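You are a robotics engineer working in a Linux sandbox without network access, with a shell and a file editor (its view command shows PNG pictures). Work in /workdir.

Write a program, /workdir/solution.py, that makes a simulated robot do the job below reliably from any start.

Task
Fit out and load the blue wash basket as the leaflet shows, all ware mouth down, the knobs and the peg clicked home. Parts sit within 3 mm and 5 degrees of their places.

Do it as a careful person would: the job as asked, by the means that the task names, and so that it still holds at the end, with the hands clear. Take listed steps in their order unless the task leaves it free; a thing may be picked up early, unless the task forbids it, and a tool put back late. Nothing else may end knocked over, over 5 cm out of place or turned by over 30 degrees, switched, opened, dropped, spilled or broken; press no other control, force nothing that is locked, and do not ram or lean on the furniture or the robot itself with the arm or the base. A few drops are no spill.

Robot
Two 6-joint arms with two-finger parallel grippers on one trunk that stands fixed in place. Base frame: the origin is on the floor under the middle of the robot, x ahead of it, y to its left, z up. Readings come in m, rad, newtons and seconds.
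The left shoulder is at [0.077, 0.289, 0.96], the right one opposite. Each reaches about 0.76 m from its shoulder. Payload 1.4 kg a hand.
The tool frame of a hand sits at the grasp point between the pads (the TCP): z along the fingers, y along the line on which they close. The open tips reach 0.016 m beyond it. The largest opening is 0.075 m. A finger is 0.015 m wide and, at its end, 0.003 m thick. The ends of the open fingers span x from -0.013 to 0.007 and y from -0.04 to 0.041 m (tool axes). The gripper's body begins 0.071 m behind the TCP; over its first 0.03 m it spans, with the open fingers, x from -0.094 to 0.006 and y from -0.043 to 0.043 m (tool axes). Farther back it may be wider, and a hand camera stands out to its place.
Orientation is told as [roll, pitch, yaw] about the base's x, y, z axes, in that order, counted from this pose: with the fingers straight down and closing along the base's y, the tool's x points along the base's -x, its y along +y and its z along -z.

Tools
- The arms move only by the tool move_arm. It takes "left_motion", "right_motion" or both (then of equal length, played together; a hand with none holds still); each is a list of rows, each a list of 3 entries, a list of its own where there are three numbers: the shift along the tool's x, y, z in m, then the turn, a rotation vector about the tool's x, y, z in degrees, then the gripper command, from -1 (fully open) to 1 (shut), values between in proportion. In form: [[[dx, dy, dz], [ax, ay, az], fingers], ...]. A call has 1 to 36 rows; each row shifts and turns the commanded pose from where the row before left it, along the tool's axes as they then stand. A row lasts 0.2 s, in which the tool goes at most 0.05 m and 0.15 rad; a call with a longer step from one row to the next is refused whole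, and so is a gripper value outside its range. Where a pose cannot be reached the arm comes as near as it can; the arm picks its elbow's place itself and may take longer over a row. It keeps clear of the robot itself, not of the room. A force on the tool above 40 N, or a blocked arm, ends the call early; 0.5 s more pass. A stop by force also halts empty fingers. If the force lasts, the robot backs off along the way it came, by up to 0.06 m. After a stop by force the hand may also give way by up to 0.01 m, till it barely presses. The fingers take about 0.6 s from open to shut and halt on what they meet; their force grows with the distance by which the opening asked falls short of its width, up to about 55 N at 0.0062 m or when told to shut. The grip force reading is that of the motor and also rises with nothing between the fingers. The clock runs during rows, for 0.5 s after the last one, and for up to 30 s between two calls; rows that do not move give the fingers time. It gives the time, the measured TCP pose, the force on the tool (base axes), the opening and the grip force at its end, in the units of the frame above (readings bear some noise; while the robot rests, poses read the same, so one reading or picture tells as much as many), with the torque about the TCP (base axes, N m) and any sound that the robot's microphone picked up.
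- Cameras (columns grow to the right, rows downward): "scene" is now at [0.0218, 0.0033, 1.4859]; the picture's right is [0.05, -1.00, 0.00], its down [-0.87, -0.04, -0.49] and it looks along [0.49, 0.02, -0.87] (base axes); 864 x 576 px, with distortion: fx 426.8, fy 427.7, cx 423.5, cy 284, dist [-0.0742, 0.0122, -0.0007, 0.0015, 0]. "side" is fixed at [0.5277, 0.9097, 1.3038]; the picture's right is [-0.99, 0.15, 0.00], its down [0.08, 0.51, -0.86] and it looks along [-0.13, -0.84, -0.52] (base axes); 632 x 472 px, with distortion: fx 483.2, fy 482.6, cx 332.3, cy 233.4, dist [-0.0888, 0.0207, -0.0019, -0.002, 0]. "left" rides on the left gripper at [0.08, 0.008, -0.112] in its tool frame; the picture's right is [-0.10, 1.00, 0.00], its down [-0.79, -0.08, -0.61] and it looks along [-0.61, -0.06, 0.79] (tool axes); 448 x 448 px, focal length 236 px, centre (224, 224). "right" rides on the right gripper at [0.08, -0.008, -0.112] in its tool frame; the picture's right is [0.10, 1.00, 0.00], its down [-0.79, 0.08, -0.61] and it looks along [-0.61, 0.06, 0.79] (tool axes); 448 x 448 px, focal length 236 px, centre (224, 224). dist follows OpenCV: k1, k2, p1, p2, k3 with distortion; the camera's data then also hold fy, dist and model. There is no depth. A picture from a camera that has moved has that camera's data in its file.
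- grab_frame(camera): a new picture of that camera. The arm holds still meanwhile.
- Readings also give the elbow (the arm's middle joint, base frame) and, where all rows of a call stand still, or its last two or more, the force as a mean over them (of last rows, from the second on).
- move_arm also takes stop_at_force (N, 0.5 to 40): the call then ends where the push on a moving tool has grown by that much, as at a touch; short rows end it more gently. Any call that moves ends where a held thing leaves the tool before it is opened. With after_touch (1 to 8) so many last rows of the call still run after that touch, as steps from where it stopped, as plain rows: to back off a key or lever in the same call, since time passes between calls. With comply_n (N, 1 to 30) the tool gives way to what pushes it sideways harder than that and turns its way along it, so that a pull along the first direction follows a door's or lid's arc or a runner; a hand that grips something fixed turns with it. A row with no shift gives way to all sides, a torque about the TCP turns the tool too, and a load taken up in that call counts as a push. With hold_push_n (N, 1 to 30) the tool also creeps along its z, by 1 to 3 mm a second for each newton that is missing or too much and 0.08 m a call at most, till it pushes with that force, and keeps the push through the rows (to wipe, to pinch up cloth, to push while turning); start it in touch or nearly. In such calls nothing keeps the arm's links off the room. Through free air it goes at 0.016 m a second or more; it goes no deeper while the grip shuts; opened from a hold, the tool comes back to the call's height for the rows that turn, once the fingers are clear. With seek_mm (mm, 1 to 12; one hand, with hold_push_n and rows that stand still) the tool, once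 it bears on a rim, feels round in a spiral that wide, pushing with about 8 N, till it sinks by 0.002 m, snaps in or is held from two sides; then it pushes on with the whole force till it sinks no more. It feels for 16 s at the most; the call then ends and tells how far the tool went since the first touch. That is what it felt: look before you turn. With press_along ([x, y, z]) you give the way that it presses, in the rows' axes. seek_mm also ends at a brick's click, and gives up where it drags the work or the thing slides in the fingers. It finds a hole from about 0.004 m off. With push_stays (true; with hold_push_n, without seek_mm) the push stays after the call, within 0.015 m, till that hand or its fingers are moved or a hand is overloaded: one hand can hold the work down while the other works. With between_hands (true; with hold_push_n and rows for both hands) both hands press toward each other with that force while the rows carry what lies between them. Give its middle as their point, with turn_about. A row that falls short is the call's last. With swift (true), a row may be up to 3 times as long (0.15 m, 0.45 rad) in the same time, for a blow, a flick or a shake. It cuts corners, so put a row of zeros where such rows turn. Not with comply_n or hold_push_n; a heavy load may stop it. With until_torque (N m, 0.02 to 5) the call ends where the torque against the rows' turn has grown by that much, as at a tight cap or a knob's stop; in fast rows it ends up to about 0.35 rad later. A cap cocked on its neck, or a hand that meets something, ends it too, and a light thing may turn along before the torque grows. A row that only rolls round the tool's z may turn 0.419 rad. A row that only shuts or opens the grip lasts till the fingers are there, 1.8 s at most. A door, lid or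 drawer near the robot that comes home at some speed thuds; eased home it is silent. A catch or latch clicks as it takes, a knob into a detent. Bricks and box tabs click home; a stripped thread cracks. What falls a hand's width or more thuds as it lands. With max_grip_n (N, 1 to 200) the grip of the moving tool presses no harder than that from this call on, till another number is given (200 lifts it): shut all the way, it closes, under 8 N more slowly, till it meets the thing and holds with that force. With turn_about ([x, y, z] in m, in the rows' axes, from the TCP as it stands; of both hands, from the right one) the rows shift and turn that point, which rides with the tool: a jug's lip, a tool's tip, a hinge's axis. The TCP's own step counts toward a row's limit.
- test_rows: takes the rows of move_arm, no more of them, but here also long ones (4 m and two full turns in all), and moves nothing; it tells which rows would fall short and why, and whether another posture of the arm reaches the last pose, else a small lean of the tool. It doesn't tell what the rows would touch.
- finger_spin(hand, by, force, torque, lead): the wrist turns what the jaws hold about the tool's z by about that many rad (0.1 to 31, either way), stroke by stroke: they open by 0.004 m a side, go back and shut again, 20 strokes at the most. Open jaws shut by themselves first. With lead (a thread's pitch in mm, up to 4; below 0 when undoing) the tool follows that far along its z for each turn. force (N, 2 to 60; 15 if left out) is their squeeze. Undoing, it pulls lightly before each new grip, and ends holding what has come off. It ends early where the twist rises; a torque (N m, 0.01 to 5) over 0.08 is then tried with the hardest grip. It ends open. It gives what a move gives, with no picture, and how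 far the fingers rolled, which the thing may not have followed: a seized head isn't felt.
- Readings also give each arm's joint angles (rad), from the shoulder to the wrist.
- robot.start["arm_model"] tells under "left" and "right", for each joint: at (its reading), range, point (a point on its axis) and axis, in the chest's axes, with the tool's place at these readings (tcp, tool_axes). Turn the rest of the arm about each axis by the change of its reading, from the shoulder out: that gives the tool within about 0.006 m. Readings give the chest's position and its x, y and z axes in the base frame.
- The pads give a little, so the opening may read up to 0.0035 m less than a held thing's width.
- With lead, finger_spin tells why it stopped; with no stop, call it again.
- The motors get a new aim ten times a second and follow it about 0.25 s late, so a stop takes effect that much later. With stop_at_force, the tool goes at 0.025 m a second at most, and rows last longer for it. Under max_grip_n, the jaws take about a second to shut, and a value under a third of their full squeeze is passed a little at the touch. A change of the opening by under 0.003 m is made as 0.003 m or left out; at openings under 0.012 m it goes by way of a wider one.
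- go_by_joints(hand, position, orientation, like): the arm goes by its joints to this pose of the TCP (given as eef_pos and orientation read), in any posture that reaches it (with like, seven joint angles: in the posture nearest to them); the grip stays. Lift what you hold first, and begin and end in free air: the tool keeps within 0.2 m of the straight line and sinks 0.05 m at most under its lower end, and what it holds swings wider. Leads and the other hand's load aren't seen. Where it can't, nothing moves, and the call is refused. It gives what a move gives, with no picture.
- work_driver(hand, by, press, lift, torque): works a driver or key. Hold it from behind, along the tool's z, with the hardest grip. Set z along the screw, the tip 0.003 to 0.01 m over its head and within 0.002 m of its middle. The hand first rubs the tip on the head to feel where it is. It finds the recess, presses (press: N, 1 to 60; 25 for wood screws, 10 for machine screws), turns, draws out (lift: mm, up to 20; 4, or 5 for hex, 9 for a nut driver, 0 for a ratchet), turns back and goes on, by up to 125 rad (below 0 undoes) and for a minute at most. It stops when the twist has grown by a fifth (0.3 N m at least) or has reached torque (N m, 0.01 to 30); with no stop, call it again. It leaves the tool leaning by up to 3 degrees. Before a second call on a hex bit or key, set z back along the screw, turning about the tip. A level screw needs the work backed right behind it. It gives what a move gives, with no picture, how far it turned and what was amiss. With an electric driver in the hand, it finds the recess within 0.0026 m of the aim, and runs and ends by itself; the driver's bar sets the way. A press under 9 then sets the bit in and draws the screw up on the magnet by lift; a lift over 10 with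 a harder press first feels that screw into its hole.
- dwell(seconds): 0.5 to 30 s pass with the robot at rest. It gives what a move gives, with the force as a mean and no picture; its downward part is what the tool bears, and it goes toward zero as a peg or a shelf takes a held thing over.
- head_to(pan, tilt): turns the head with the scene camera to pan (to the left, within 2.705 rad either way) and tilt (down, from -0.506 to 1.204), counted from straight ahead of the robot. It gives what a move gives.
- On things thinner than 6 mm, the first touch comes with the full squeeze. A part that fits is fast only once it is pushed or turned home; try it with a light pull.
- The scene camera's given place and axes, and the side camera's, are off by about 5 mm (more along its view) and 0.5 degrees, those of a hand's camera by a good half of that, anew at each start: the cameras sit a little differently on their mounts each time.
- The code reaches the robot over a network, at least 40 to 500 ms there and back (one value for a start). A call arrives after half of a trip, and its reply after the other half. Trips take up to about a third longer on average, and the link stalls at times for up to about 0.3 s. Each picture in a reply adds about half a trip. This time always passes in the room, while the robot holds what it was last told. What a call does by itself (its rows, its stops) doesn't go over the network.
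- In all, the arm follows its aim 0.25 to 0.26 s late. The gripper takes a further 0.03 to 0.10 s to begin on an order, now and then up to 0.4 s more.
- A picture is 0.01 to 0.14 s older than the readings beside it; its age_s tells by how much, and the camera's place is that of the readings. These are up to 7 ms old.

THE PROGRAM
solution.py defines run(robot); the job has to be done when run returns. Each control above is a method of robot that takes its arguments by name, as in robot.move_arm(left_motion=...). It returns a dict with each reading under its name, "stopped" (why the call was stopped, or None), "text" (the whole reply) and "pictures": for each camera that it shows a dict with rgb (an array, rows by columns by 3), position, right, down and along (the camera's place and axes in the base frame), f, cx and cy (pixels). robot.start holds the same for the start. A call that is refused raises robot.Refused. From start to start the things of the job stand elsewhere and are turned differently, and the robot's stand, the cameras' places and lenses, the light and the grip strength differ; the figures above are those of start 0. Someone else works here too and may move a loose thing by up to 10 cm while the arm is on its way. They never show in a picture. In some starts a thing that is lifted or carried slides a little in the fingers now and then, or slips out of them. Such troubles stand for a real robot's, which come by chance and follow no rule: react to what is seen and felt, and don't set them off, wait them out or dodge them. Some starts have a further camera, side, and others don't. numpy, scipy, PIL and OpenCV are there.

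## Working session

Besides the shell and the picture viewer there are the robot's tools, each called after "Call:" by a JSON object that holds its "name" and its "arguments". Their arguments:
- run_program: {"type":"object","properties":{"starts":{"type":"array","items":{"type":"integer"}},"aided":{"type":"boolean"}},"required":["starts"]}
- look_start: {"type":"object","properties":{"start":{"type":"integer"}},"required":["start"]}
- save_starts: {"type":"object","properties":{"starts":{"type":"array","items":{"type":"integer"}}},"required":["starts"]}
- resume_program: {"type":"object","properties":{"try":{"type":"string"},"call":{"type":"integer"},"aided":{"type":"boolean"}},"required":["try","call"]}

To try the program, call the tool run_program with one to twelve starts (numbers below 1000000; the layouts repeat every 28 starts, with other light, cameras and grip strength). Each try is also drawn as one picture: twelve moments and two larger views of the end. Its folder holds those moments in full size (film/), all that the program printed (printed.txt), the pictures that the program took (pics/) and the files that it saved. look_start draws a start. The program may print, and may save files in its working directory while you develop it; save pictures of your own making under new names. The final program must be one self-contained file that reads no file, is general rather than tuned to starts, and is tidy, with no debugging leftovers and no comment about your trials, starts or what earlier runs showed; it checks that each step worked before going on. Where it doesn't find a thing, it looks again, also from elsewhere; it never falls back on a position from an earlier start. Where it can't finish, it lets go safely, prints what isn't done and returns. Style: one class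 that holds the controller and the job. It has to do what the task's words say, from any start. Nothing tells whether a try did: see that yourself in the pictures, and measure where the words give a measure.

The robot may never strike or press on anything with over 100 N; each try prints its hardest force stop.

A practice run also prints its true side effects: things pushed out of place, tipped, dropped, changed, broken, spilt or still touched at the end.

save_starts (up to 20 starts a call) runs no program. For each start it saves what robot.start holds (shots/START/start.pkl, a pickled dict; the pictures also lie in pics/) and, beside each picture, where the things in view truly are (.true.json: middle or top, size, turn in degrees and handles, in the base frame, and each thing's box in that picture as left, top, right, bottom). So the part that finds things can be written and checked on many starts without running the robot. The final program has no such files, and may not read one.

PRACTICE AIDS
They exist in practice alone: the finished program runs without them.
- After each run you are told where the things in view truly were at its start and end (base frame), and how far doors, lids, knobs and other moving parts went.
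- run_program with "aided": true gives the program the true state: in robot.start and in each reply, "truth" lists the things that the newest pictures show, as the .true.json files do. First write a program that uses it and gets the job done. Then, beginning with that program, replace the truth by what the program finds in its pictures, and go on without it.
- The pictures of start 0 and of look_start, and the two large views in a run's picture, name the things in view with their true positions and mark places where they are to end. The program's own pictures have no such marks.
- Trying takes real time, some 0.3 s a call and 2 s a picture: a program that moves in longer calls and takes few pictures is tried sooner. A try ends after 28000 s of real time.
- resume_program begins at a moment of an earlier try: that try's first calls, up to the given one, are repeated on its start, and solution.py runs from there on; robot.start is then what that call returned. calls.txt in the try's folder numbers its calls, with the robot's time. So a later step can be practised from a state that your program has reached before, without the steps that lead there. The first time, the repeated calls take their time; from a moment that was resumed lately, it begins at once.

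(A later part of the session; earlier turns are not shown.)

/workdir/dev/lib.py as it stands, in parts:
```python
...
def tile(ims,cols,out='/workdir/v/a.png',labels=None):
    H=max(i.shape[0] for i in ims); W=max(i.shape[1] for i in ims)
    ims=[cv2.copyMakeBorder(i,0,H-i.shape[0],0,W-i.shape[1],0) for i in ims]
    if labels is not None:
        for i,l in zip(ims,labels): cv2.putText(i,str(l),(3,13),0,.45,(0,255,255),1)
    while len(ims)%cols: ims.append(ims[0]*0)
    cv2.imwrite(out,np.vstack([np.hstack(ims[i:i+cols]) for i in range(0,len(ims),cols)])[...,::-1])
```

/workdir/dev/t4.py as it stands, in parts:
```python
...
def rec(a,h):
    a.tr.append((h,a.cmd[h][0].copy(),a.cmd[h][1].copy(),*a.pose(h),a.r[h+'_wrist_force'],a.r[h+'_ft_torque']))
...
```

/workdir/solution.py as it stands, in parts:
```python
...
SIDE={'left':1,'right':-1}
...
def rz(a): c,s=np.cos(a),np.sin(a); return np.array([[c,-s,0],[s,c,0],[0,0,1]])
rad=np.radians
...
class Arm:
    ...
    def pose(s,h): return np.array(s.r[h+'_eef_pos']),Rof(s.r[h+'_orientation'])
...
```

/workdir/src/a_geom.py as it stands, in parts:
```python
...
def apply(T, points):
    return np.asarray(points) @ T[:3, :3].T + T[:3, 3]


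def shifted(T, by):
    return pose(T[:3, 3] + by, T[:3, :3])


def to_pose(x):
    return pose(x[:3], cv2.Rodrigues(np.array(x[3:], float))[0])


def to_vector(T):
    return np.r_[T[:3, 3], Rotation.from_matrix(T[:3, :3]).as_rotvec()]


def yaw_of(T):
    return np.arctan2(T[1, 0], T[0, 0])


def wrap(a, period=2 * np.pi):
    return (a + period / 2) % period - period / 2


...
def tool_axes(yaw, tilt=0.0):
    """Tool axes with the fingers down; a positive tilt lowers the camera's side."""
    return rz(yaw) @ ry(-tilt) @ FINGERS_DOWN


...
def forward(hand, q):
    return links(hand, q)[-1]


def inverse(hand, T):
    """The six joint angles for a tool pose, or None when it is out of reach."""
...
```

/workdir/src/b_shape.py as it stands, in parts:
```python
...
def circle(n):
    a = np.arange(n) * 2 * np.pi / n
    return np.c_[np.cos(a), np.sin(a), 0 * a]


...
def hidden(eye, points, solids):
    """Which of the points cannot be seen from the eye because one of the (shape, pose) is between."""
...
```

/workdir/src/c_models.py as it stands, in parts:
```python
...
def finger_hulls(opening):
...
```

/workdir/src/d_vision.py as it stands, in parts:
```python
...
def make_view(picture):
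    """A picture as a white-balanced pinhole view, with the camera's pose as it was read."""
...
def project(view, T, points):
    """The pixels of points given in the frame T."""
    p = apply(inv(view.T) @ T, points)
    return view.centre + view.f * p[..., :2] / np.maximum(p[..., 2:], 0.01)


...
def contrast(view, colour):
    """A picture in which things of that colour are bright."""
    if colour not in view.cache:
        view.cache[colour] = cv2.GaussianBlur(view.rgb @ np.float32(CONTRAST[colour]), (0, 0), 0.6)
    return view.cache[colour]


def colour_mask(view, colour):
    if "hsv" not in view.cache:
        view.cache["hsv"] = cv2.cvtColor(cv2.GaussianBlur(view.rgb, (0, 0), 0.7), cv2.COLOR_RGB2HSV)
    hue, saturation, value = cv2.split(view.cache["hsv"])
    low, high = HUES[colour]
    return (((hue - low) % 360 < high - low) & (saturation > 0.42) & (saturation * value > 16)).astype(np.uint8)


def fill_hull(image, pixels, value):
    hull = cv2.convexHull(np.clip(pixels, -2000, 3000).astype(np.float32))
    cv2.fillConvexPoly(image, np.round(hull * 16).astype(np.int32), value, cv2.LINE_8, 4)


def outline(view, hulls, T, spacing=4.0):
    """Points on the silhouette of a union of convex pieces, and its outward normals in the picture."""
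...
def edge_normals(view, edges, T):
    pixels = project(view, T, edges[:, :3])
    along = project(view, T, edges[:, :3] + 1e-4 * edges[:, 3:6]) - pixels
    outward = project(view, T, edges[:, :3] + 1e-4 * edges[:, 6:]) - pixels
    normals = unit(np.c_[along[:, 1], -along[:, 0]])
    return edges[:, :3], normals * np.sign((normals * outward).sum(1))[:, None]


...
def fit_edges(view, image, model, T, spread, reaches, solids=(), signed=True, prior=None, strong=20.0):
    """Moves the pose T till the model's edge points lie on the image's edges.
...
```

```bash
cd /workdir; cat > src/e_find.py <<'E'

def visible_edges(view, edges, form):
    """A model for fit_edges: those of the edges that the thing itself does not hide."""
    def model(T):
        return edge_normals(view, edges[~hidden(view.T[:3, 3], apply(T, edges[:, :3]), [(form, T)])], T)
    return model


def fit_basket(view, T, spread, solids=(), coarse=False):
    """The basket's pose from its silhouette (if coarse), then its rim and handles, then the floor's holes."""
    start = T
    if coarse:
        size = int(0.016 * view.f / np.linalg.norm(view.T[:3, 3] - T[:3, 3])) | 1
        mask = cv2.morphologyEx(colour_mask(view, "blue"), cv2.MORPH_CLOSE,
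                                cv2.getStructuringElement(cv2.MORPH_ELLIPSE, (size, size)))
        T = fit_edges(view, cv2.GaussianBlur(100 * mask.astype(np.float32), (0, 0), size / 10),
                      lambda T: outline(view, BASKET.hulls, T), T, spread,
                      [3 * size, 2 * size, size, 0.6 * size, 0.3 * size + 1], solids).T
    image = contrast(view, "blue")
    T = fit_edges(view, image, visible_edges(view, BASKET_TOP_EDGES, BASKET), T, spread, [7, 5, 3], solids,
                  prior=start).T
    return fit_edges(view, image, visible_edges(view, np.vstack([BASKET.edges, BASKET_TOP_EDGES]), BASKET), T,
                     spread, [4, 3, 2, 2], solids, prior=start)

E
cat > src/f_control.py <<'E'

# ---------------------------------------------------------------- controller and job

FRICTION = rad([0.2, 0.9, 0.7, 0.55, 0.45, 0.42])
BACKLASH = rad([0.15, 0.04, 0.04, 0.03, 0.04, 0.1])
ARM_SPREAD = np.r_[rad([0.6, 0.6, 1.0, 3.0, 1.8, 2.2]), 0.012, 0.006, 0.004]
LOOK_NOISE = np.r_[0.0007, 0.0007, 0.0007, rad([0.15, 0.15, 0.15])]


class BasketLoader:
    """Drives both arms, keeps track of every part, and does the leaflet's steps in their order."""

    def __init__(self, robot):
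        self.robot, self.reply = robot, robot.start
        self.arms = {}
        for hand in SIDE:
            read = self.read_pose(hand)
            self.arms[hand] = Record(
                command=read, q=inverse(hand, read), lag=np.array([-FRICTION, FRICTION]), play=np.zeros(6),
                grip=-1.0, mount=CAMERA_IN_TOOL[hand], mounts=[], local=np.eye(4), held=None, looks=0)
        # The filter's state: each arm's joint offsets and shift, then the basket's x, y and turn.
        self.state = np.zeros(21)
        self.covariance = np.diag(np.r_[ARM_SPREAD, ARM_SPREAD, 0.002, 0.002, 0.006] ** 2)
        self.parts = []

    # ------------------------------------------------------------ where the hands truly are

    def read_pose(self, hand):
        turn = Rotation.from_euler("xyz", self.reply[hand + "_orientation"]).as_matrix()
        return pose(self.reply[hand + "_eef_pos"], turn @ FINGERS_DOWN)

    def errors(self, hand, state=None):
        own = (self.state if state is None else state)[0 if hand == "left" else 9:]
        return own[:6], own[6:9]

    def modelled_pose(self, hand, q, state=None):
        offsets, shift = self.errors(hand, state)
        return shifted(forward(hand, q - self.arms[hand].play + offsets), shift)

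    def tool(self, hand):
        arm = self.arms[hand]
        return self.modelled_pose(hand, arm.q) @ arm.local

    def joints(self, hand, T, local=True):
        """The joint angles, as they would read, that put the tool truly at T; None when out of reach."""
        offsets, shift = self.errors(hand)
        q = inverse(hand, shifted(T @ inv(self.arms[hand].local) if local else T, -shift))
        return None if q is None else q - offsets

    def basket(self, state=None):
        x, y, turn = (self.state if state is None else state)[18:]
        return pose([x, y, TABLE], rz(turn))

    def opening(self, hand):
        return self.reply[hand + "_grip_width"]

    # ------------------------------------------------------------ moving

    def take_reply(self, reply):
        self.reply = reply
        for hand in SIDE:
            self.take_joints(hand, inverse(hand, self.read_pose(hand)))

    def take_joints(self, hand, q):
        arm = self.arms[hand]
        if q is not None:
            arm.play, arm.q = np.clip(arm.play + q - arm.q, -BACKLASH, BACKLASH), q

    def send(self, hand, commands, **options):
        """Plays a list of commanded poses, one or more rows each. Tells whether all were played."""
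        arm, rows, last = self.arms[hand], [], self.arms[hand].command
        for T in commands:
            step = to_vector(inv(last) @ T)
            n = int(max(np.linalg.norm(step[:3]) / 0.048, np.linalg.norm(step[3:]) / 0.145)) + 1
            for i in range(n):
                shift = to_pose(step * i / n)[:3, :3].T @ step[:3] / n
                rows.append([shift.tolist(), np.degrees(step[3:] / n).tolist(), float(arm.grip)])
            last = T
        for i in range(0, len(rows), 36):
            self.take_reply(self.robot.move_arm(**{hand + "_motion": rows[i:i + 36]}, **options))
            if self.reply["stopped"]:
                arm.command = self.read_pose(hand)
                return False
        arm.command = last
        return True

    def drive(self, hand, path, rest=1, **options):
        """Follows a path of joint angles, leading each joint by its friction and backlash."""
        arm = self.arms[hand]
        start, before = arm.q, arm.q - arm.play
        aim = inverse(hand, arm.command)
        aim, way, commands = start.copy() if aim is None else aim, np.zeros(6), []
        for q in path:
            moves = np.abs(q - before) > rad(0.04)
            way[moves] = np.sign(q - before)[moves]
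            before = np.where(moves, q, before)
            aim = np.where(way == 0, aim, q + way * BACKLASH + np.where(way > 0, arm.lag[1], arm.lag[0]))
            aim[2] = max(aim[2], JOINT_LOW[2])
            commands.append(forward(hand, np.clip(aim, JOINT_LOW, JOINT_HIGH)))
        played = self.send(hand, commands + commands[-1:] * rest, **options)
        if played and not options:
            gentle = np.abs(arm.q - start) < rad(6)
            for j in np.flatnonzero(way):
                side = int(way[j] > 0)
                change = np.clip(aim[j] - arm.q[j] - arm.lag[side, j], -FRICTION[j], FRICTION[j])
                arm.lag[side, j] += change * (0.8 if gentle[j] else 0.2)
                arm.lag[1 - side, j] += change * (0.3 if gentle[j] else 0.1)
        return played

    def glide(self, hand, T, speed=0.012, **options):
        """Moves the tool straight to T, by speed metres a row, easing in at the end."""
        now = self.tool(hand)
        step = to_vector(inv(now) @ T)
        n = int(max(np.linalg.norm(step[:3]) / speed, np.linalg.norm(step[3:]) / (6 * speed)) + 0.8)
        shares = list(np.arange(1, n) / max(n, 1)) + [1 - 0.3 / n] * (n > 0) + [1] if n else [1]
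        path = [self.joints(hand, now @ to_pose(step * share)) for share in shares]
        if any(q is None for q in path):
            return False
        return self.drive(hand, path, **options)

    def set_fingers(self, hand, opening, **options):
        arm = self.arms[hand]
        arm.grip = np.clip(1 - 2 * opening / FULL_OPENING, -1, 1)
        self.send(hand, [arm.command], **options)

    # ------------------------------------------------------------ looking

    def look(self, hand):
        """A picture from a hand, placed by the calibrated arm, with the fingers masked out."""
        arm = self.arms[hand]
        view = make_view(self.robot.grab_frame(camera=hand)["pictures"][hand])
        self.take_joints(hand, inverse(hand, view.T @ inv(CAMERA_IN_TOOL[hand])))
        view.valid[300:] = 0
        fingers = finger_hulls(self.opening(hand))
        if len(arm.mounts) < 7 and self.opening(hand) > 0.07:
            view.T = arm.mount
            fit = fit_edges(view, -40 * np.log(8 - contrast(view, "dark")), lambda T: outline(view, fingers, T, 3),
                            np.eye(4), [0.006] * 3 + [1e-5] * 3, [24, 16, 10, 5, 3, 2], strong=8)
            if fit.score > 0.5:
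                arm.mounts.append(arm.mount[:3, 3] - fit.T[:3, 3])
                arm.mount = pose(np.median(arm.mounts, axis=0), arm.mount[:3, :3])
        view.T = arm.mount
        covered = np.zeros_like(view.valid)
        for corners in fingers:
            fill_hull(covered, project(view, np.eye(4), corners), 1)
        view.valid[cv2.dilate(covered, np.ones((5, 5))) > 0] = 0
        view.T = self.tool(hand) @ arm.mount
        return view

    def sight_basket(self, hand, view, solids=(), coarse=False):
        """Fits the basket in a hand's view and updates the arm's calibration and the basket's place by it."""
        arm, B = self.arms[hand], self.basket()
        spread = [0.02] * 3 + [0.08] * 3 if coarse else [0.004] * 3 + [0.012] * 3
        fit = fit_basket(view, B, spread, solids, coarse)
        if fit.score < 0.25 or fit.count < 40:
            return False
        seen = inv(self.tool(hand)) @ fit.T

        def misfit(state):
            return to_vector(inv(self.modelled_pose(hand, arm.q, state)) @ self.basket(state) @ inv(seen))

        lever = np.eye(6)
        lever[:3, :3] = lever[3:, 3:] = seen[:3, :3]
        lever[:3, 3:] = np.cross(seen[:3, 3], seen[:3, :3].T).T
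        noise = lever @ np.linalg.inv(fit.information + np.eye(6)) @ lever.T + np.diag(LOOK_NOISE**2)
        state = self.state
        for _ in range(3):
            error = misfit(state)
            H = np.array([misfit(state + 1e-5 * e) - error for e in np.eye(21)]).T / 1e-5
            gain = self.covariance @ H.T @ np.linalg.inv(H @ self.covariance @ H.T + noise)
            state = self.state - gain @ (error + H @ (self.state - state))
        self.state, self.covariance = state, self.covariance - gain @ H @ self.covariance
        arm.local = to_pose(LOOK_NOISE**2 * np.linalg.solve(noise, misfit(state)))
        arm.looks += 1
        view.T = self.tool(hand) @ arm.mount
        self.last = Record(fit=fit, jump=to_vector(inv(B) @ fit.T))
        return True

E
cat > dev/t5.py <<'E'
import pickle
np.set_printoptions(precision=2,suppress=True,linewidth=200)
def run(robot):
    j=BasketLoader(robot); rng=np.random.default_rng(1)
    def go(h,T):
        a=j.arms[h]; a.local=np.eye(4); q=j.joints(h,T); n=int(np.abs(q-a.q).max()/.09)+2
        t=np.r_[np.arange(1,n)/n,1-.3/n,1]; j.drive(h,[a.q+x*(q-a.q) for x in t])
    for h,s in SIDE.items(): go(h,pose([.24,.3*s+.06*(s>0),1.06],tool_axes(0,rad(30))))
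    robot.head_to(pan=.1,tilt=1.0); th=robot.grab_frame(camera='scene')['truth']
    b=[t for t in th if t['name']=='wash basket'][0]; B=pose([*b['centre'][:2],TABLE],rz(rad(b['yaw'])))@pose([0,.01,0])
    j.state[18:]=[B[0,3],B[1,3],yaw_of(B)]; h='left'; c=B[:3,3]; az=np.arctan2(c[1]-.3,c[0]-.06); u=rz(az)[:,0]
    for yaw,tilt,r,z in ((0,20,-.03,.9),(70,0,-.06,.87),(-70,10,-.04,.87),(0,5,-.08,.87),(0,35,.04,.87)):
        go(h,pose(np.r_[(c+r*u)[:2],z],tool_axes(az+rad(yaw),rad(tilt)))); v=j.look(h); ok=j.sight_basket(h,v,coarse=j.arms[h].looks<2)
        print(ok,round(j.last.fit.score,2),j.last.jump*[1e3,1e3,1e3,57,57,57],to_vector(j.arms[h].local)[:3]*1e3)
    for k in range(6):
        T=pose(np.r_[(c-.05*u)[:2]+rng.normal(size=2)*.02,.86],tool_axes(az+rad(rng.uniform(-60,60)),rad(rng.uniform(0,20))))
        go(h,shifted(T,[0,0,.04])); out=[]
        for dz in (.02,.01,.004,.004,-.006):
            G=shifted(T,[0,0,dz]); j.glide(h,G); e1=j.tool(h)[:3,3]-G[:3,3]
            j.sight_basket(h,j.look(h)); out+=[np.round(e1*1e3,1),np.round((j.tool(h)[:3,3]-G[:3,3])*1e3,1),'|']
        print(*out)
    print('lag',np.degrees(j.arms[h].lag),'clock',j.reply['clock'])
    j.set_fingers(h,0); B=j.basket()
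    P=min([apply(B,[sx*POST,sy*.027,HANDLE_TOP]) for sx in(1,-1) for sy in (1,-1)],key=lambda p:np.hypot(p[0]-.06,p[1]-.3))
    yaw=az+wrap(yaw_of(B)-az,np.pi); T=pose(P,tool_axes(yaw))@pose([-.002,0,-.016])
    go(h,shifted(T,[0,0,.05])); j.sight_basket(h,j.look(h)); j.glide(h,shifted(T,[0,0,.01])); j.glide(h,shifted(T,[0,0,.006]))
    def say(t): print(t,(j.tool(h)[:3,3]-T[:3,3])*1e3,'cmd-read',(j.arms[h].command[:3,3]-j.read_pose(h)[:3,3])*1e3,j.reply[h+'_wrist_force'],j.reply['stopped'],j.reply['clock'])
    say('above')
    for d in (.002,.005,.01,.02,.03):
        a=j.arms[h]; j.drive(h,[j.joints(h,shifted(T,[0,0,-d]))],rest=2,max_grip_n=200); say(d)
    j.sight_basket(h,j.look(h)); say('seen'); j.glide(h,shifted(T,[0,0,.015]),max_grip_n=200); j.sight_basket(h,j.look(h)); j.glide(h,shifted(T,[0,0,.008])); say('above')
    j.glide(h,shifted(T,[0,0,-.02]),.004,stop_at_force=4); say('touch')
    j.send(h,[j.arms[h].command]*12,hold_push_n=20); say('push'); print(j.reply['text'].split('head pan')[1], j.reply['text'].split('clock')[0])
    j.take_reply(robot.dwell(seconds=1)); say('after')
    j.glide(h,shifted(T,[0,0,.03]),max_grip_n=200); say('up')
    R=j.read_pose(h); j.take_reply(robot.go_by_joints(hand=h,position=list(R[:3,3]),orientation=j.reply[h+'_orientation'])); j.arms[h].command=R; say('gbj')
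    j.send(h,[R]); say('still')
    go(h,shifted(T,[0,0,.1]))
E
cat > build.sh <<'E'
#!/bin/bash
cd /workdir; cat src/[a-z]_*.py "$@" > solution.py; python3 -m py_compile solution.py && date
E
chmod +x build.sh; ./build.sh dev/t5.py
```

```text
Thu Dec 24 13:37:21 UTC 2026
```

Call:
{"name": "run_program", "arguments": {"starts": [2,7], "aided": true}}

```text
start 2: the program ran to its end; ended at 117 s after 101 calls; force stops 0; side effects: none; picture: runs/009_start2/film.png
truly, at the start (base frame, m): wash basket middle [0.504, 0.142, 0.789], turned 178.0 degrees; lower divider middle [0.415, 0.485, 0.767], turned -91.0 degrees; upper divider middle [0.483, 0.484, 0.767], turned -91.0 degrees; lower divider middle [0.449, 0.484, 0.767], turned -91.0 degrees; upper divider middle [0.517, 0.483, 0.767], turned -91.0 degrees; sauce pot middle [0.568, -0.16, 0.779], turned -90.0 degrees; sauce pot middle [0.485, -0.077, 0.779], turned -90.0 degrees; sauce pot middle [0.651, -0.243, 0.779], turned -90.0 degrees; tasting cup middle [0.485, -0.243, 0.781], turned -90.0 degrees; tasting cup middle [0.651, -0.077, 0.781], turned -90.0 degrees; tasting cup middle [0.485, -0.16, 0.781], turned -90.0 degrees; milk pot middle [0.568, -0.243, 0.779], turned -90.0 degrees; milk pot middle [0.568, -0.077, 0.779], turned -90.0 degrees; milk pot middle [0.651, -0.16, 0.779], turned -90.0 degrees; hold-down grid middle [0.63, 0.482, 0.761], turned -91.0 degrees; lock knob middle [0.407, -0.02, 0.75], turned -8.0 degrees
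truly, at the end (base frame, m): wash basket middle [0.504, 0.142, 0.789], turned 178.0 degrees; lower divider middle [0.415, 0.485, 0.767], turned -91.0 degrees; upper divider middle [0.483, 0.484, 0.767], turned -91.0 degrees; lower divider middle [0.449, 0.484, 0.767], turned -91.0 degrees; upper divider middle [0.517, 0.483, 0.767], turned -91.0 degrees; sauce pot middle [0.568, -0.16, 0.779], turned -90.0 degrees; sauce pot middle [0.485, -0.077, 0.779], turned -90.0 degrees; sauce pot middle [0.651, -0.243, 0.779], turned -90.0 degrees; tasting cup middle [0.485, -0.243, 0.781], turned -90.0 degrees; tasting cup middle [0.651, -0.077, 0.781], turned -90.0 degrees; tasting cup middle [0.485, -0.16, 0.781], turned -90.0 degrees; milk pot middle [0.568, -0.243, 0.779], turned -90.0 degrees; milk pot middle [0.568, -0.077, 0.779], turned -90.0 degrees; milk pot middle [0.651, -0.16, 0.779], turned -90.0 degrees; hold-down grid middle [0.63, 0.482, 0.761], turned -91.0 degrees; lock knob middle [0.407, -0.02, 0.75], turned -8.0 degrees
 0.29 -0.04  0.03] [ 1.23 -0.06  0.04]
[-0.7  0.9  1. ] [0.3 0.9 1.1] | [-0.7  0.8 -0.8] [-0.2  0.7 -1.2] | [ 0.9 -0.7  0.8] [ 1.  -1.4  0.6] | [-1.4 -0.  -1.2] [-0.9 -0.6 -0.7] | [1.6 0.1 1.2] [ 2.5 -0.1  0.9] |
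[1.  0.1 1.1] [ 1.6 -1.1  1.4] | [-1.  -0.  -1.9] [-0.6 -0.1 -1.5] | [-0.2  0.4  0.4] [0.8 0.2 0.4] | [-0.1 -0.1 -0.6] [ 0.2 -0.2 -0.5] | [ 1.3 -0.4  4.2] [ 2.3 -0.9  4.7] |
[ 0.1 -1.5 -1.2] [ 0.6 -2.1 -1.2] | [-0.5  0.1 -1.4] [-0.1 -0.2 -1.6] | [1.  0.1 0.2] [1.6 0.3 0.4] | [-0.7  0.8 -0.4] [-0.3  1.2 -0.5] | [ 0.  -1.2  2.6] [ 0.7 -1.1  3. ] |
[-0.   0.2 -0.4] [ 0.6  0.2 -0.3] | [-0.6 -0.4 -1.5] [ 0.2 -0.5 -1.8] | [ 0.8  0.6 -0.6] [ 1.1  0.4 -1. ] | [-1.   0.6 -0.5] [-0.5  0.8 -0.3] | [ 1.7 -0.7  4.2] [ 2.4 -1.   4.8] |
[ 0.3 -0.   0.3] [1.  0.1 0.2] | [-0.7  0.8 -1.5] [-0.3  0.8 -1.2] | [-0.4  0.3  0.5] [-0.3  0.3 -0. ] | [-1.4  0.6 -0.6] [-0.5  0.1 -0.4] | [-0.3 -0.4  0.2] [ 0.2 -0.6 -0.2] |
[-0.3  0.1 -0.2] [-0.3 -0.7 -0. ] | [ 0.  -0.4  0.2] [ 1.4 -0.1  0.2] | [ 0.5 -0.1  0.2] [ 1.4 -0.2  0.3] | [-0.4  0.1 -2.5] [ 0.5 -0.2 -2.5] | [-0.7  0.5  0.6] [0.1 0.3 1.2] |
lag [[-0.3  -0.9  -0.53 -0.84 -0.15 -0.34]
 [ 0.09  0.67  0.53  0.26  0.06  0.29]] clock 89.1
above [1.38 0.42 5.92] cmd-read [-2.21  0.32 -7.08] [0.3, -0.3, 1.0] None 96.3
0.002 [0.86 0.04 1.64] cmd-read [ -3.15  -0.22 -10.65] [1.2, 0.0, 5.3] None 97.5
0.005 [ 0.54 -0.    0.8 ] cmd-read [ -2.39   1.5  -13.05] [0.2, -0.2, 5.6] None 98.6
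0.01 [ 0.65 -0.04  0.67] cmd-read [ -2.47   1.53 -17.88] [0.0, 0.6, 8.8] None 99.8
0.02 [ 0.56 -0.07  0.24] cmd-read [ -2.42   1.58 -27.84] [1.6, 0.1, 14.0] None 101.0
0.03 [ 0.58 -0.07 -0.18] cmd-read [ -3.2    0.03 -37.29] [0.4, 1.1, 17.9] None 102.2
seen [1.37 0.52 0.69] cmd-read [ -3.2    0.03 -37.29] [0.4, 1.1, 17.9] None 102.2
above [ 0.13 -0.62  8.81] cmd-read [-1.11  2.61 -7.91] [-0.6, 0.3, 0.0] None 105.2
touch [-1.62  0.4   0.95] cmd-read [0. 0. 0.] [0.5, -0.3, 0.3] stopped in row 4 (left hand): the force on the tool changed by as much as was asked; the commanded pose now lies on the row's line, as far along as the tool got 106.7
push [-0.99  0.13 -1.23] cmd-read [-0.5  0.6  2.2] [0.9, 0.5, 18.9] None 109.7
, tilt: [0.098, 0.998] 
after [-0.99  0.13 -1.23] cmd-read [-0.5  0.6  2.2] [0.8, -0.1, 17.6] None 111.2
up [-0.96 -0.33  0.18] cmd-read [ 3.9  -0.17 37.16] [-0.6, -0.9, 0.6] None 113.1
gbj [-1.83 -0.25  0.42] cmd-read [0.7 0.2 0. ] [-0.5, -0.2, 0.9] None 113.9
still [-1.69 -0.3   0.27] cmd-read [0.6 0.2 0. ] [0.4, -0.9, 0.0] None 114.7

start 7: the program ran to its end; ended at 114 s after 101 calls; force stops 0; side effects: none; picture: runs/009_start7/film.png
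truly, at the start (base frame, m): wash basket middle [0.472, 0.168, 0.789], turned 16.0 degrees; lower divider middle [0.367, 0.488, 0.767], turned -90.0 degrees; upper divider middle [0.435, 0.488, 0.767], turned -90.0 degrees; lower divider middle [0.401, 0.488, 0.767], turned -90.0 degrees; upper divider middle [0.469, 0.488, 0.767], turned -90.0 degrees; sauce pot middle [0.518, -0.156, 0.779], turned -88.0 degrees; sauce pot middle [0.433, -0.076, 0.779], turned -88.0 degrees; sauce pot middle [0.603, -0.237, 0.779], turned -88.0 degrees; tasting cup middle [0.437, -0.241, 0.781], turned -88.0 degrees; tasting cup middle [0.599, -0.071, 0.781], turned -88.0 degrees; tasting cup middle [0.435, -0.159, 0.781], turned -88.0 degrees; milk pot middle [0.52, -0.239, 0.779], turned -88.0 degrees; milk pot middle [0.516, -0.073, 0.779], turned -88.0 degrees; milk pot middle [0.601, -0.154, 0.779], turned -88.0 degrees; hold-down grid middle [0.582, 0.487, 0.761], turned -90.0 degrees; lock knob middle [0.525, -0.293, 0.754], turned 3.0 degrees
truly, at the end (base frame, m): wash basket middle [0.472, 0.168, 0.789], turned 16.0 degrees; lower divider middle [0.367, 0.488, 0.767], turned -90.0 degrees; upper divider middle [0.435, 0.488, 0.767], turned -90.0 degrees; lower divider middle [0.401, 0.488, 0.767], turned -90.0 degrees; upper divider middle [0.469, 0.488, 0.767], turned -90.0 degrees; sauce pot middle [0.518, -0.156, 0.779], turned -88.0 degrees; sauce pot middle [0.433, -0.076, 0.779], turned -88.0 degrees; sauce pot middle [0.603, -0.237, 0.779], turned -88.0 degrees; tasting cup middle [0.437, -0.241, 0.781], turned -88.0 degrees; tasting cup middle [0.599, -0.071, 0.781], turned -88.0 degrees; tasting cup middle [0.435, -0.159, 0.781], turned -88.0 degrees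; milk pot middle [0.52, -0.239, 0.779], turned -88.0 degrees; milk pot middle [0.516, -0.073, 0.779], turned -88.0 degrees; milk pot middle [0.601, -0.154, 0.779], turned -88.0 degrees; hold-down grid middle [0.582, 0.487, 0.761], turned -90.0 degrees; lock knob middle [0.525, -0.293, 0.754], turned 3.0 degrees
09 -0.18] [1.07 0.14 0.1 ]
[ 0.9 -0.3  0.1] [ 0.6 -0.1 -0.1] | [-0.4 -0.   0.2] [-0.2  0.  -0. ] | [-0.5 -0.6 -0.5] [-0.8 -0.4 -1. ] | [ 0.5  0.9 -1.3] [-0.   0.9 -1.7] | [ 0.1 -0.1  0.9] [0.3 0.4 1.4] |
[ 0.  -0.5  0.5] [-0.5 -1.8  0.8] | [ 0.  -0.3 -0.2] [-0.4 -0.3 -0.5] | [0.  0.2 0.2] [0.2 0.7 0.2] | [ 0.  -0.2 -1.3] [-0.2  0.3 -1.8] | [ 1.3 -0.5  1.3] [ 1.2 -0.5  1.7] |
[-1.7  0.4 -2.3] [-1.9  0.2 -2.2] | [-0.5 -0.1 -0.2] [-0.8  0.  -0. ] | [-0.4 -0.2  0.5] [-0.4 -0.2  0.4] | [-0.8  0.1 -0.5] [-1.1  0.2 -1. ] | [ 0.4 -0.3  1.4] [ 0.6 -0.3  2.1] |
[0.  0.1 0.6] [-0.1  1.   0.5] | [-0.9  0.3 -1.9] [-1.2  0.4 -1.9] | [ 0.4 -0.7 -0.2] [ 0.3 -1.  -0.2] | [-0.4 -0.3 -1.1] [-0.7 -0.6 -1.4] | [ 1.  -1.1  3.8] [ 1.3 -1.   4.5] |
[ 0.5 -0.3  0.4] [0.3 0.1 0.2] | [-0.4 -0.8 -0.2] [-0.8 -0.6 -0.3] | [-0.3  0.3 -0.5] [-0.4  0.4 -0.7] | [-1.4  0.8 -0.5] [-1.2  0.9 -0.3] | [ 1.1 -0.4  2.3] [ 0.8 -0.1  1.8] |
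[-0.4  0.8 -2.2] [-0.9  1.  -1.8] | [0.  0.  0.1] [-0.1  0.1 -0.3] | [-0.1 -0.5  0. ] [-0.2 -0.7 -0.1] | [ 0.1  0.9 -0.7] [ 0.3  0.9 -0.8] | [0.1 0.4 0.7] [-0.1  0.9  0.5] |
lag [[-0.21 -0.98 -0.38 -0.48 -0.13 -0.13]
 [ 0.26  0.43  0.61  0.14  0.43  0.5 ]] clock 86.9
above [ 0.06 -0.07  6.62] cmd-read [-3.18  1.98 -4.82] [-0.3, 0.3, 1.5] None 94.0
0.002 [-0.33  0.24  1.95] cmd-read [-2.82  1.3  -8.56] [0.4, -0.1, 5.7] None 95.2
0.005 [-0.3   0.22  1.66] cmd-read [ -2.85   1.4  -11.27] [1.0, -0.3, 6.9] None 96.4
0.01 [-0.32  0.2   1.26] cmd-read [ -2.8    1.62 -15.89] [0.9, 1.1, 10.7] None 97.6
0.02 [-0.22  0.03  0.44] cmd-read [ -3.1    1.55 -25.12] [1.1, 0.8, 14.9] None 98.8
0.03 [-0.3   0.26 -0.74] cmd-read [ -2.71   2.92 -34.71] [-0.1, 2.0, 21.7] None 100.0
seen [-0.34  0.71  1.1 ] cmd-read [ -2.71   2.92 -34.71] [-0.1, 2.0, 21.7] None 100.0
above [ 0.68 -0.47  8.55] cmd-read [-4.17  1.28 -5.72] [0.6, 0.0, 0.4] None 103.0
touch [-1.67 -0.02  1.59] cmd-read [0. 0. 0.] [0.2, -0.3, 1.2] stopped in row 4 (left hand): the force on the tool changed by as much as was asked; the commanded pose now lies on the row's line, as far along as the tool got 104.3
push [-1.39 -0.21 -1.08] cmd-read [-0.3  0.2  2.7] [0.3, 3.2, 20.1] None 107.3
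, tilt: [0.101, 1.0] 
after [-1.52 -0.19 -1.17] cmd-read [-0.2  0.2  2.7] [0.0, 1.4, 18.8] None 108.8
up [-1.43  0.25  1.01] cmd-read [ 4.03  1.04 35.22] [0.0, -0.2, 0.0] None 110.4
gbj [-1.87 -0.03  1.12] cmd-read [ 0.4 -0.2  0.1] [-0.1, -0.6, 0.3] None 111.2
still [-1.76 -0.01  1.33] cmd-read [ 0.3 -0.2  0.1] [0.9, 0.4, 0.8] None 112.0
```

```bash
cd /workdir; cat > dev/t6.py <<'E'
import pickle
def run(robot):
    j=BasketLoader(robot); out=[]
    def go(h,T):
        a=j.arms[h]; q=j.joints(h,T); n=int(np.abs(q-a.q).max()/.09)+2
        j.drive(h,[a.q+x*(q-a.q) for x in np.r_[np.arange(1,n)/n,1-.3/n,1]]); return q
    h='left'
    for T in (pose([.44,.2,.88],tool_axes(-1,.1)),pose([.6,.4,.86],tool_axes(0.2,.55))):
        q=go(h,T); a=j.arms[h]; rec=[]
        seq=list(np.arange(0,2.01,.2))+[2,2]+list(np.arange(2,-2.01,-.2))+[-2,-2]+list(np.arange(-2,0.01,.2))+[1.5,-1.5,2,-2,1.5,1.8,-1.5,-1.8,3,-3]
        for x in seq:
            c=q+x*(FRICTION*.8+rad(.15)); j.send(h,[forward(h,c)]); rec.append((c-q,a.q-q))
        out.append(np.degrees(rec))
    pickle.dump(out,open('hys.pkl','wb'))
E
./build.sh dev/t6.py
```

```text
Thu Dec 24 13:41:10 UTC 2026
```

Call:
{"name": "run_program", "arguments": {"starts": [2]}}

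```text
start 2: the program ran to its end; ended at 101 s after 116 calls; force stops 0; side effects: none; picture: runs/010_start2/film.png
truly, at the start (base frame, m): wash basket middle [0.504, 0.142, 0.789], turned 178.0 degrees; lower divider middle [0.415, 0.485, 0.767], turned -91.0 degrees; upper divider middle [0.483, 0.484, 0.767], turned -91.0 degrees; lower divider middle [0.449, 0.484, 0.767], turned -91.0 degrees; upper divider middle [0.517, 0.483, 0.767], turned -91.0 degrees; sauce pot middle [0.568, -0.16, 0.779], turned -90.0 degrees; sauce pot middle [0.485, -0.077, 0.779], turned -90.0 degrees; sauce pot middle [0.651, -0.243, 0.779], turned -90.0 degrees; tasting cup middle [0.485, -0.243, 0.781], turned -90.0 degrees; tasting cup middle [0.651, -0.077, 0.781], turned -90.0 degrees; tasting cup middle [0.485, -0.16, 0.781], turned -90.0 degrees; milk pot middle [0.568, -0.243, 0.779], turned -90.0 degrees; milk pot middle [0.568, -0.077, 0.779], turned -90.0 degrees; milk pot middle [0.651, -0.16, 0.779], turned -90.0 degrees; hold-down grid middle [0.63, 0.482, 0.761], turned -91.0 degrees; lock knob middle [0.407, -0.02, 0.75], turned -8.0 degrees
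truly, at the end (base frame, m): wash basket middle [0.504, 0.142, 0.789], turned 178.0 degrees; lower divider middle [0.415, 0.485, 0.767], turned -91.0 degrees; upper divider middle [0.483, 0.484, 0.767], turned -91.0 degrees; lower divider middle [0.449, 0.484, 0.767], turned -91.0 degrees; upper divider middle [0.517, 0.483, 0.767], turned -91.0 degrees; sauce pot middle [0.568, -0.16, 0.779], turned -90.0 degrees; sauce pot middle [0.485, -0.077, 0.779], turned -90.0 degrees; sauce pot middle [0.651, -0.243, 0.779], turned -90.0 degrees; tasting cup middle [0.485, -0.243, 0.781], turned -90.0 degrees; tasting cup middle [0.651, -0.077, 0.781], turned -90.0 degrees; tasting cup middle [0.485, -0.16, 0.781], turned -90.0 degrees; milk pot middle [0.568, -0.243, 0.779], turned -90.0 degrees; milk pot middle [0.568, -0.077, 0.779], turned -90.0 degrees; milk pot middle [0.651, -0.16, 0.779], turned -90.0 degrees; hold-down grid middle [0.63, 0.482, 0.761], turned -91.0 degrees; lock knob middle [0.407, -0.02, 0.75], turned -8.0 degrees
```

```bash
cd /workdir; cat > dev/h1.py <<'E'
from lib import *
D=pickle.load(open(sys.argv[1],'rb')); ims=[]
for d in D:
    for j in range(6):
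        im=np.full((300,300,3),255,np.uint8); s=140/np.abs(d[:,0,j]).max(); P=np.c_[150+d[:,0,j]*s,150-d[:,1,j]*s].astype(int)
        cv2.line(im,(0,300),(300,0),(200,200,200)); cv2.line(im,(10,290),(10+int(s*.5),290),(0,0,0),2)
        for i,p in enumerate(P):
            c=(255,0,0) if i>=len(P)-10 else (0,0,255)
            if 0<i<len(P)-10: cv2.line(im,tuple(map(int,P[i-1])),tuple(map(int,p)),c)
            cv2.circle(im,tuple(map(int,p)),2,c,-1)
        ims.append(im)
tile(ims,6)
E
python3 dev/h1.py runs/010_start2/hys.pkl
```

```text
(no output)
```

View /workdir/v/a.png

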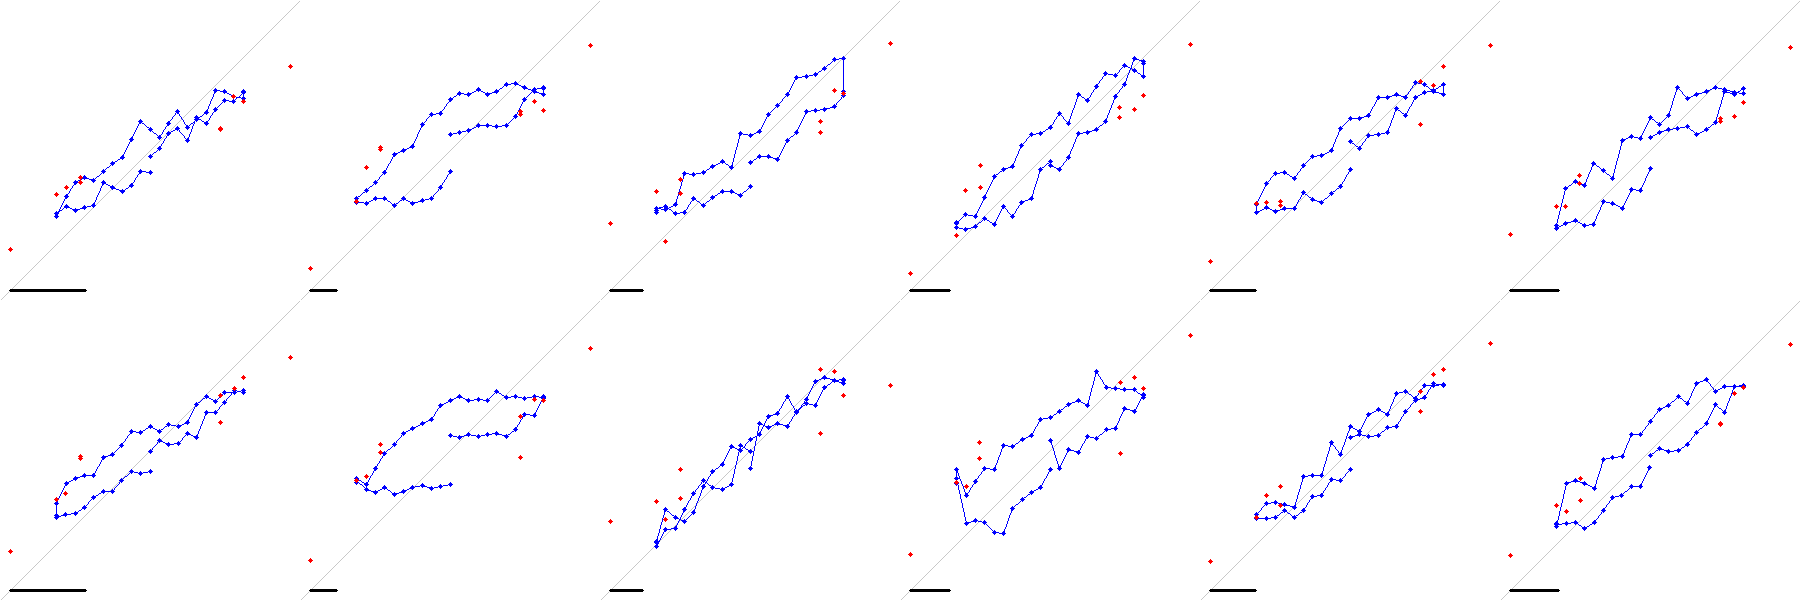

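```bash
cd /workdir; python3 - <<'E'
import pickle,numpy as np
np.set_printoptions(precision=2,suppress=True,linewidth=220)
D=pickle.load(open('runs/010_start2/hys.pkl','rb'))
for d in D:
    for j in (1,2,3):
        print(j,' '.join('%d'%x for x in np.round((d[:,0,j]-d[:,1,j])*100)))
E
sed -n 1,22p runs/010_start2/calls.txt | tr '\n' ';'
```

```text
1 -30 -15 -1 6 24 43 60 59 46 43 58 60 60 71 47 22 -1 -18 -21 -33 -60 -69 -89 -93 -86 -101 -100 -76 -85 -96 -80 -80 -82 -83 -77 -79 -78 -57 -49 -32 -1 4 30 42 56 52 40 65 -136 100 -78 59 67 -131 -124 67 -41
2 19 23 38 57 43 44 26 39 52 62 58 54 54 3 -9 -10 -15 -27 -39 -28 -25 -26 -14 -22 -40 -2 -25 -32 -36 -48 -64 -31 -37 -52 -50 -47 -53 -41 -17 -5 -12 13 15 20 35 55 56 63 -41 55 -79 79 37 -62 12 51 -101
3 19 36 33 14 26 34 35 15 11 -9 6 9 9 25 5 -13 -12 -25 -22 -15 -34 -10 -34 -28 -33 -43 -41 -26 -35 -38 -23 -10 -24 -25 -25 -26 -21 -5 2 4 23 13 37 30 38 12 14 35 -69 50 -10 48 55 -41 -55 44 -21
1 -28 -7 7 27 41 56 79 84 73 92 75 77 77 77 57 43 22 7 -22 -23 -42 -58 -83 -92 -100 -91 -101 -109 -119 -116 -115 -104 -92 -120 -114 -114 -116 -83 -61 -52 -22 -9 1 15 37 51 64 69 -141 81 -116 145 62 -126 -107 71 -55
2 28 -26 -6 2 22 13 15 32 19 22 41 36 35 34 22 4 -5 8 14 -25 -14 -23 -10 -17 -13 -34 -20 -24 -16 11 9 -11 -37 -2 -3 -2 5 -7 6 -8 -18 -25 1 18 24 -21 3 81 -77 59 -63 -16 8 -33 -23 114 -104
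3 -12 36 23 39 30 44 45 55 42 57 47 49 51 52 30 18 4 -8 -40 -9 -27 -34 -37 -41 -51 -42 -49 -52 -65 -46 -60 -54 -49 -93 -75 -77 -82 -14 -5 9 33 47 26 27 31 36 25 3 -78 40 -76 93 15 -97 -60 33 -45
1 3.7 s move_arm;2 4.5 s move_arm;3 5.3 s move_arm;4 6.1 s move_arm;5 6.9 s move_arm;6 7.7 s move_arm;7 8.4 s move_arm;8 9.2 s move_arm;9 10.1 s move_arm;10 10.8 s move_arm;11 11.8 s move_arm;12 12.6 s move_arm;13 13.4 s move_arm;14 14.2 s move_arm;15 15.0 s move_arm;16 15.8 s move_arm;17 16.6 s move_arm;18 17.4 s move_arm;19 18.3 s move_arm;20 19.1 s move_arm;21 20.0 s move_arm;22 20.8 s move_arm;
```

```bash
cd /workdir; export OMP_NUM_THREADS=1; sed -i 's/\[a-e\]_/[a-z]_/' dev/lib.py; cat > dev/v1.py <<'E'
from lib import *
def calibrated(path,b=None,isb=None):
    L=pickle.load(open(path,'rb')); es=[e for e in L if e['cam']!='scene']
    th=L[0].get('truth'); b=b or [t for t in th if t['name']=='wash basket'][0]
    B=pose([*b['centre'][:2],TABLE],rz(rad(b['yaw'])))@pose([0,.01,0])
    rb=Record(start=es[0]['r']); j=BasketLoader(rb); j.state[18:]=[B[0,3],B[1,3],yaw_of(B)]; out=[]
    def look(e):
        rb.grab_frame=lambda camera:{'pictures':{camera:e['pic']}}; j.reply=e['r']; j.arms[e['cam']].local=np.eye(4); return j.look(e['cam'])
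    isb=isb or (lambda i,e:e['tag']=='basket')
    for i,e in enumerate(es):
        if isb(i,e): j.sight_basket(e['cam'],look(e),coarse=True)
    for i,e in enumerate(es):
        v=look(e); v.hand=e['cam']; v.basket=isb(i,e); out.append(v)
    return out,th,j.basket()
if __name__=='__main__':
    D={s:calibrated(f'runs/008_start{s}/log.pkl') for s in (2,3,7,13,14,21)}
    D[1]=calibrated('runs/006_start1/log.pkl',dict(centre=[.516,-.012],yaw=89),lambda i,e:i<12 or i>=33)
    import json; D[1]=(D[1][0],json.load(open(glob.glob('shots/1/pics/*scene.true.json')[0]))['things'],D[1][2])
    for s in D:
        for v in D[s][0]: v.cache={}; v.rgb=v.rgb.astype(np.float16)
    pickle.dump(D,open('dev/views.pkl','wb'))
E
python3 dev/v1.py; cat >> dev/lib.py <<'E'
def loadviews():
    D=pickle.load(open('/workdir/dev/views.pkl','rb'))
    for s in D:
        for v in D[s][0]: v.rgb=v.rgb.astype(np.float32)
    return D
def truths(th,name): return [pose(t['centre'],rz(rad(t['yaw']))) for t in th if t['name']==name]
def ruled(v,T,ex,ey,a,b,res,o=(0,0,0),step=.01):
    A,B=np.meshgrid(np.arange(a[0],a[1],res),np.arange(b[1],b[0],-res)); P=np.array(o)+A[...,None]*np.array(ex)+B[...,None]*np.array(ey)
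    uv=project(v,T,P).astype(np.float32); im=(255*(cv2.remap(v.rgb,uv[...,0],uv[...,1],cv2.INTER_CUBIC).clip(0,255)/255)**.7).astype(np.uint8)
    for x in np.arange(np.ceil(a[0]/step)*step,a[1],step):
        for y in np.arange(np.ceil(b[0]/step)*step,b[1],step):
            cv2.circle(im,(int(round((x-a[0])/res)),int(round((b[1]-y)/res))),1 if abs(x)>1e-6 and abs(y)>1e-6 else 2,(0,255,255),-1)
    return im
E
cat > dev/v2.py <<'E'
from lib import *
D=loadviews(); V,th,B=D[1]; ims=[]
T=truths(th,'lower divider')[0]
ims.append(ruled(V[21],T,[1,0,0],[0,0,1],(-.105,.105),(-.027,.027),.00014,(0,-.0015,0)))
T=truths(th,'upper divider')[0]
ims.append(ruled(V[19],T,[1,0,0],[0,0,1],(-.105,.105),(-.027,.027),.00014,(0,-.0015,0)))
T=truths(th,'hold-down grid')[0]
ims.append(ruled(V[29],T,[-1,0,0],[0,-1,0],(-.135,.135),(-.1,.05),.00018,(0,0,-.009)))
tile(ims,1)
E
python3 dev/v2.py
```

```text
(no output)
```

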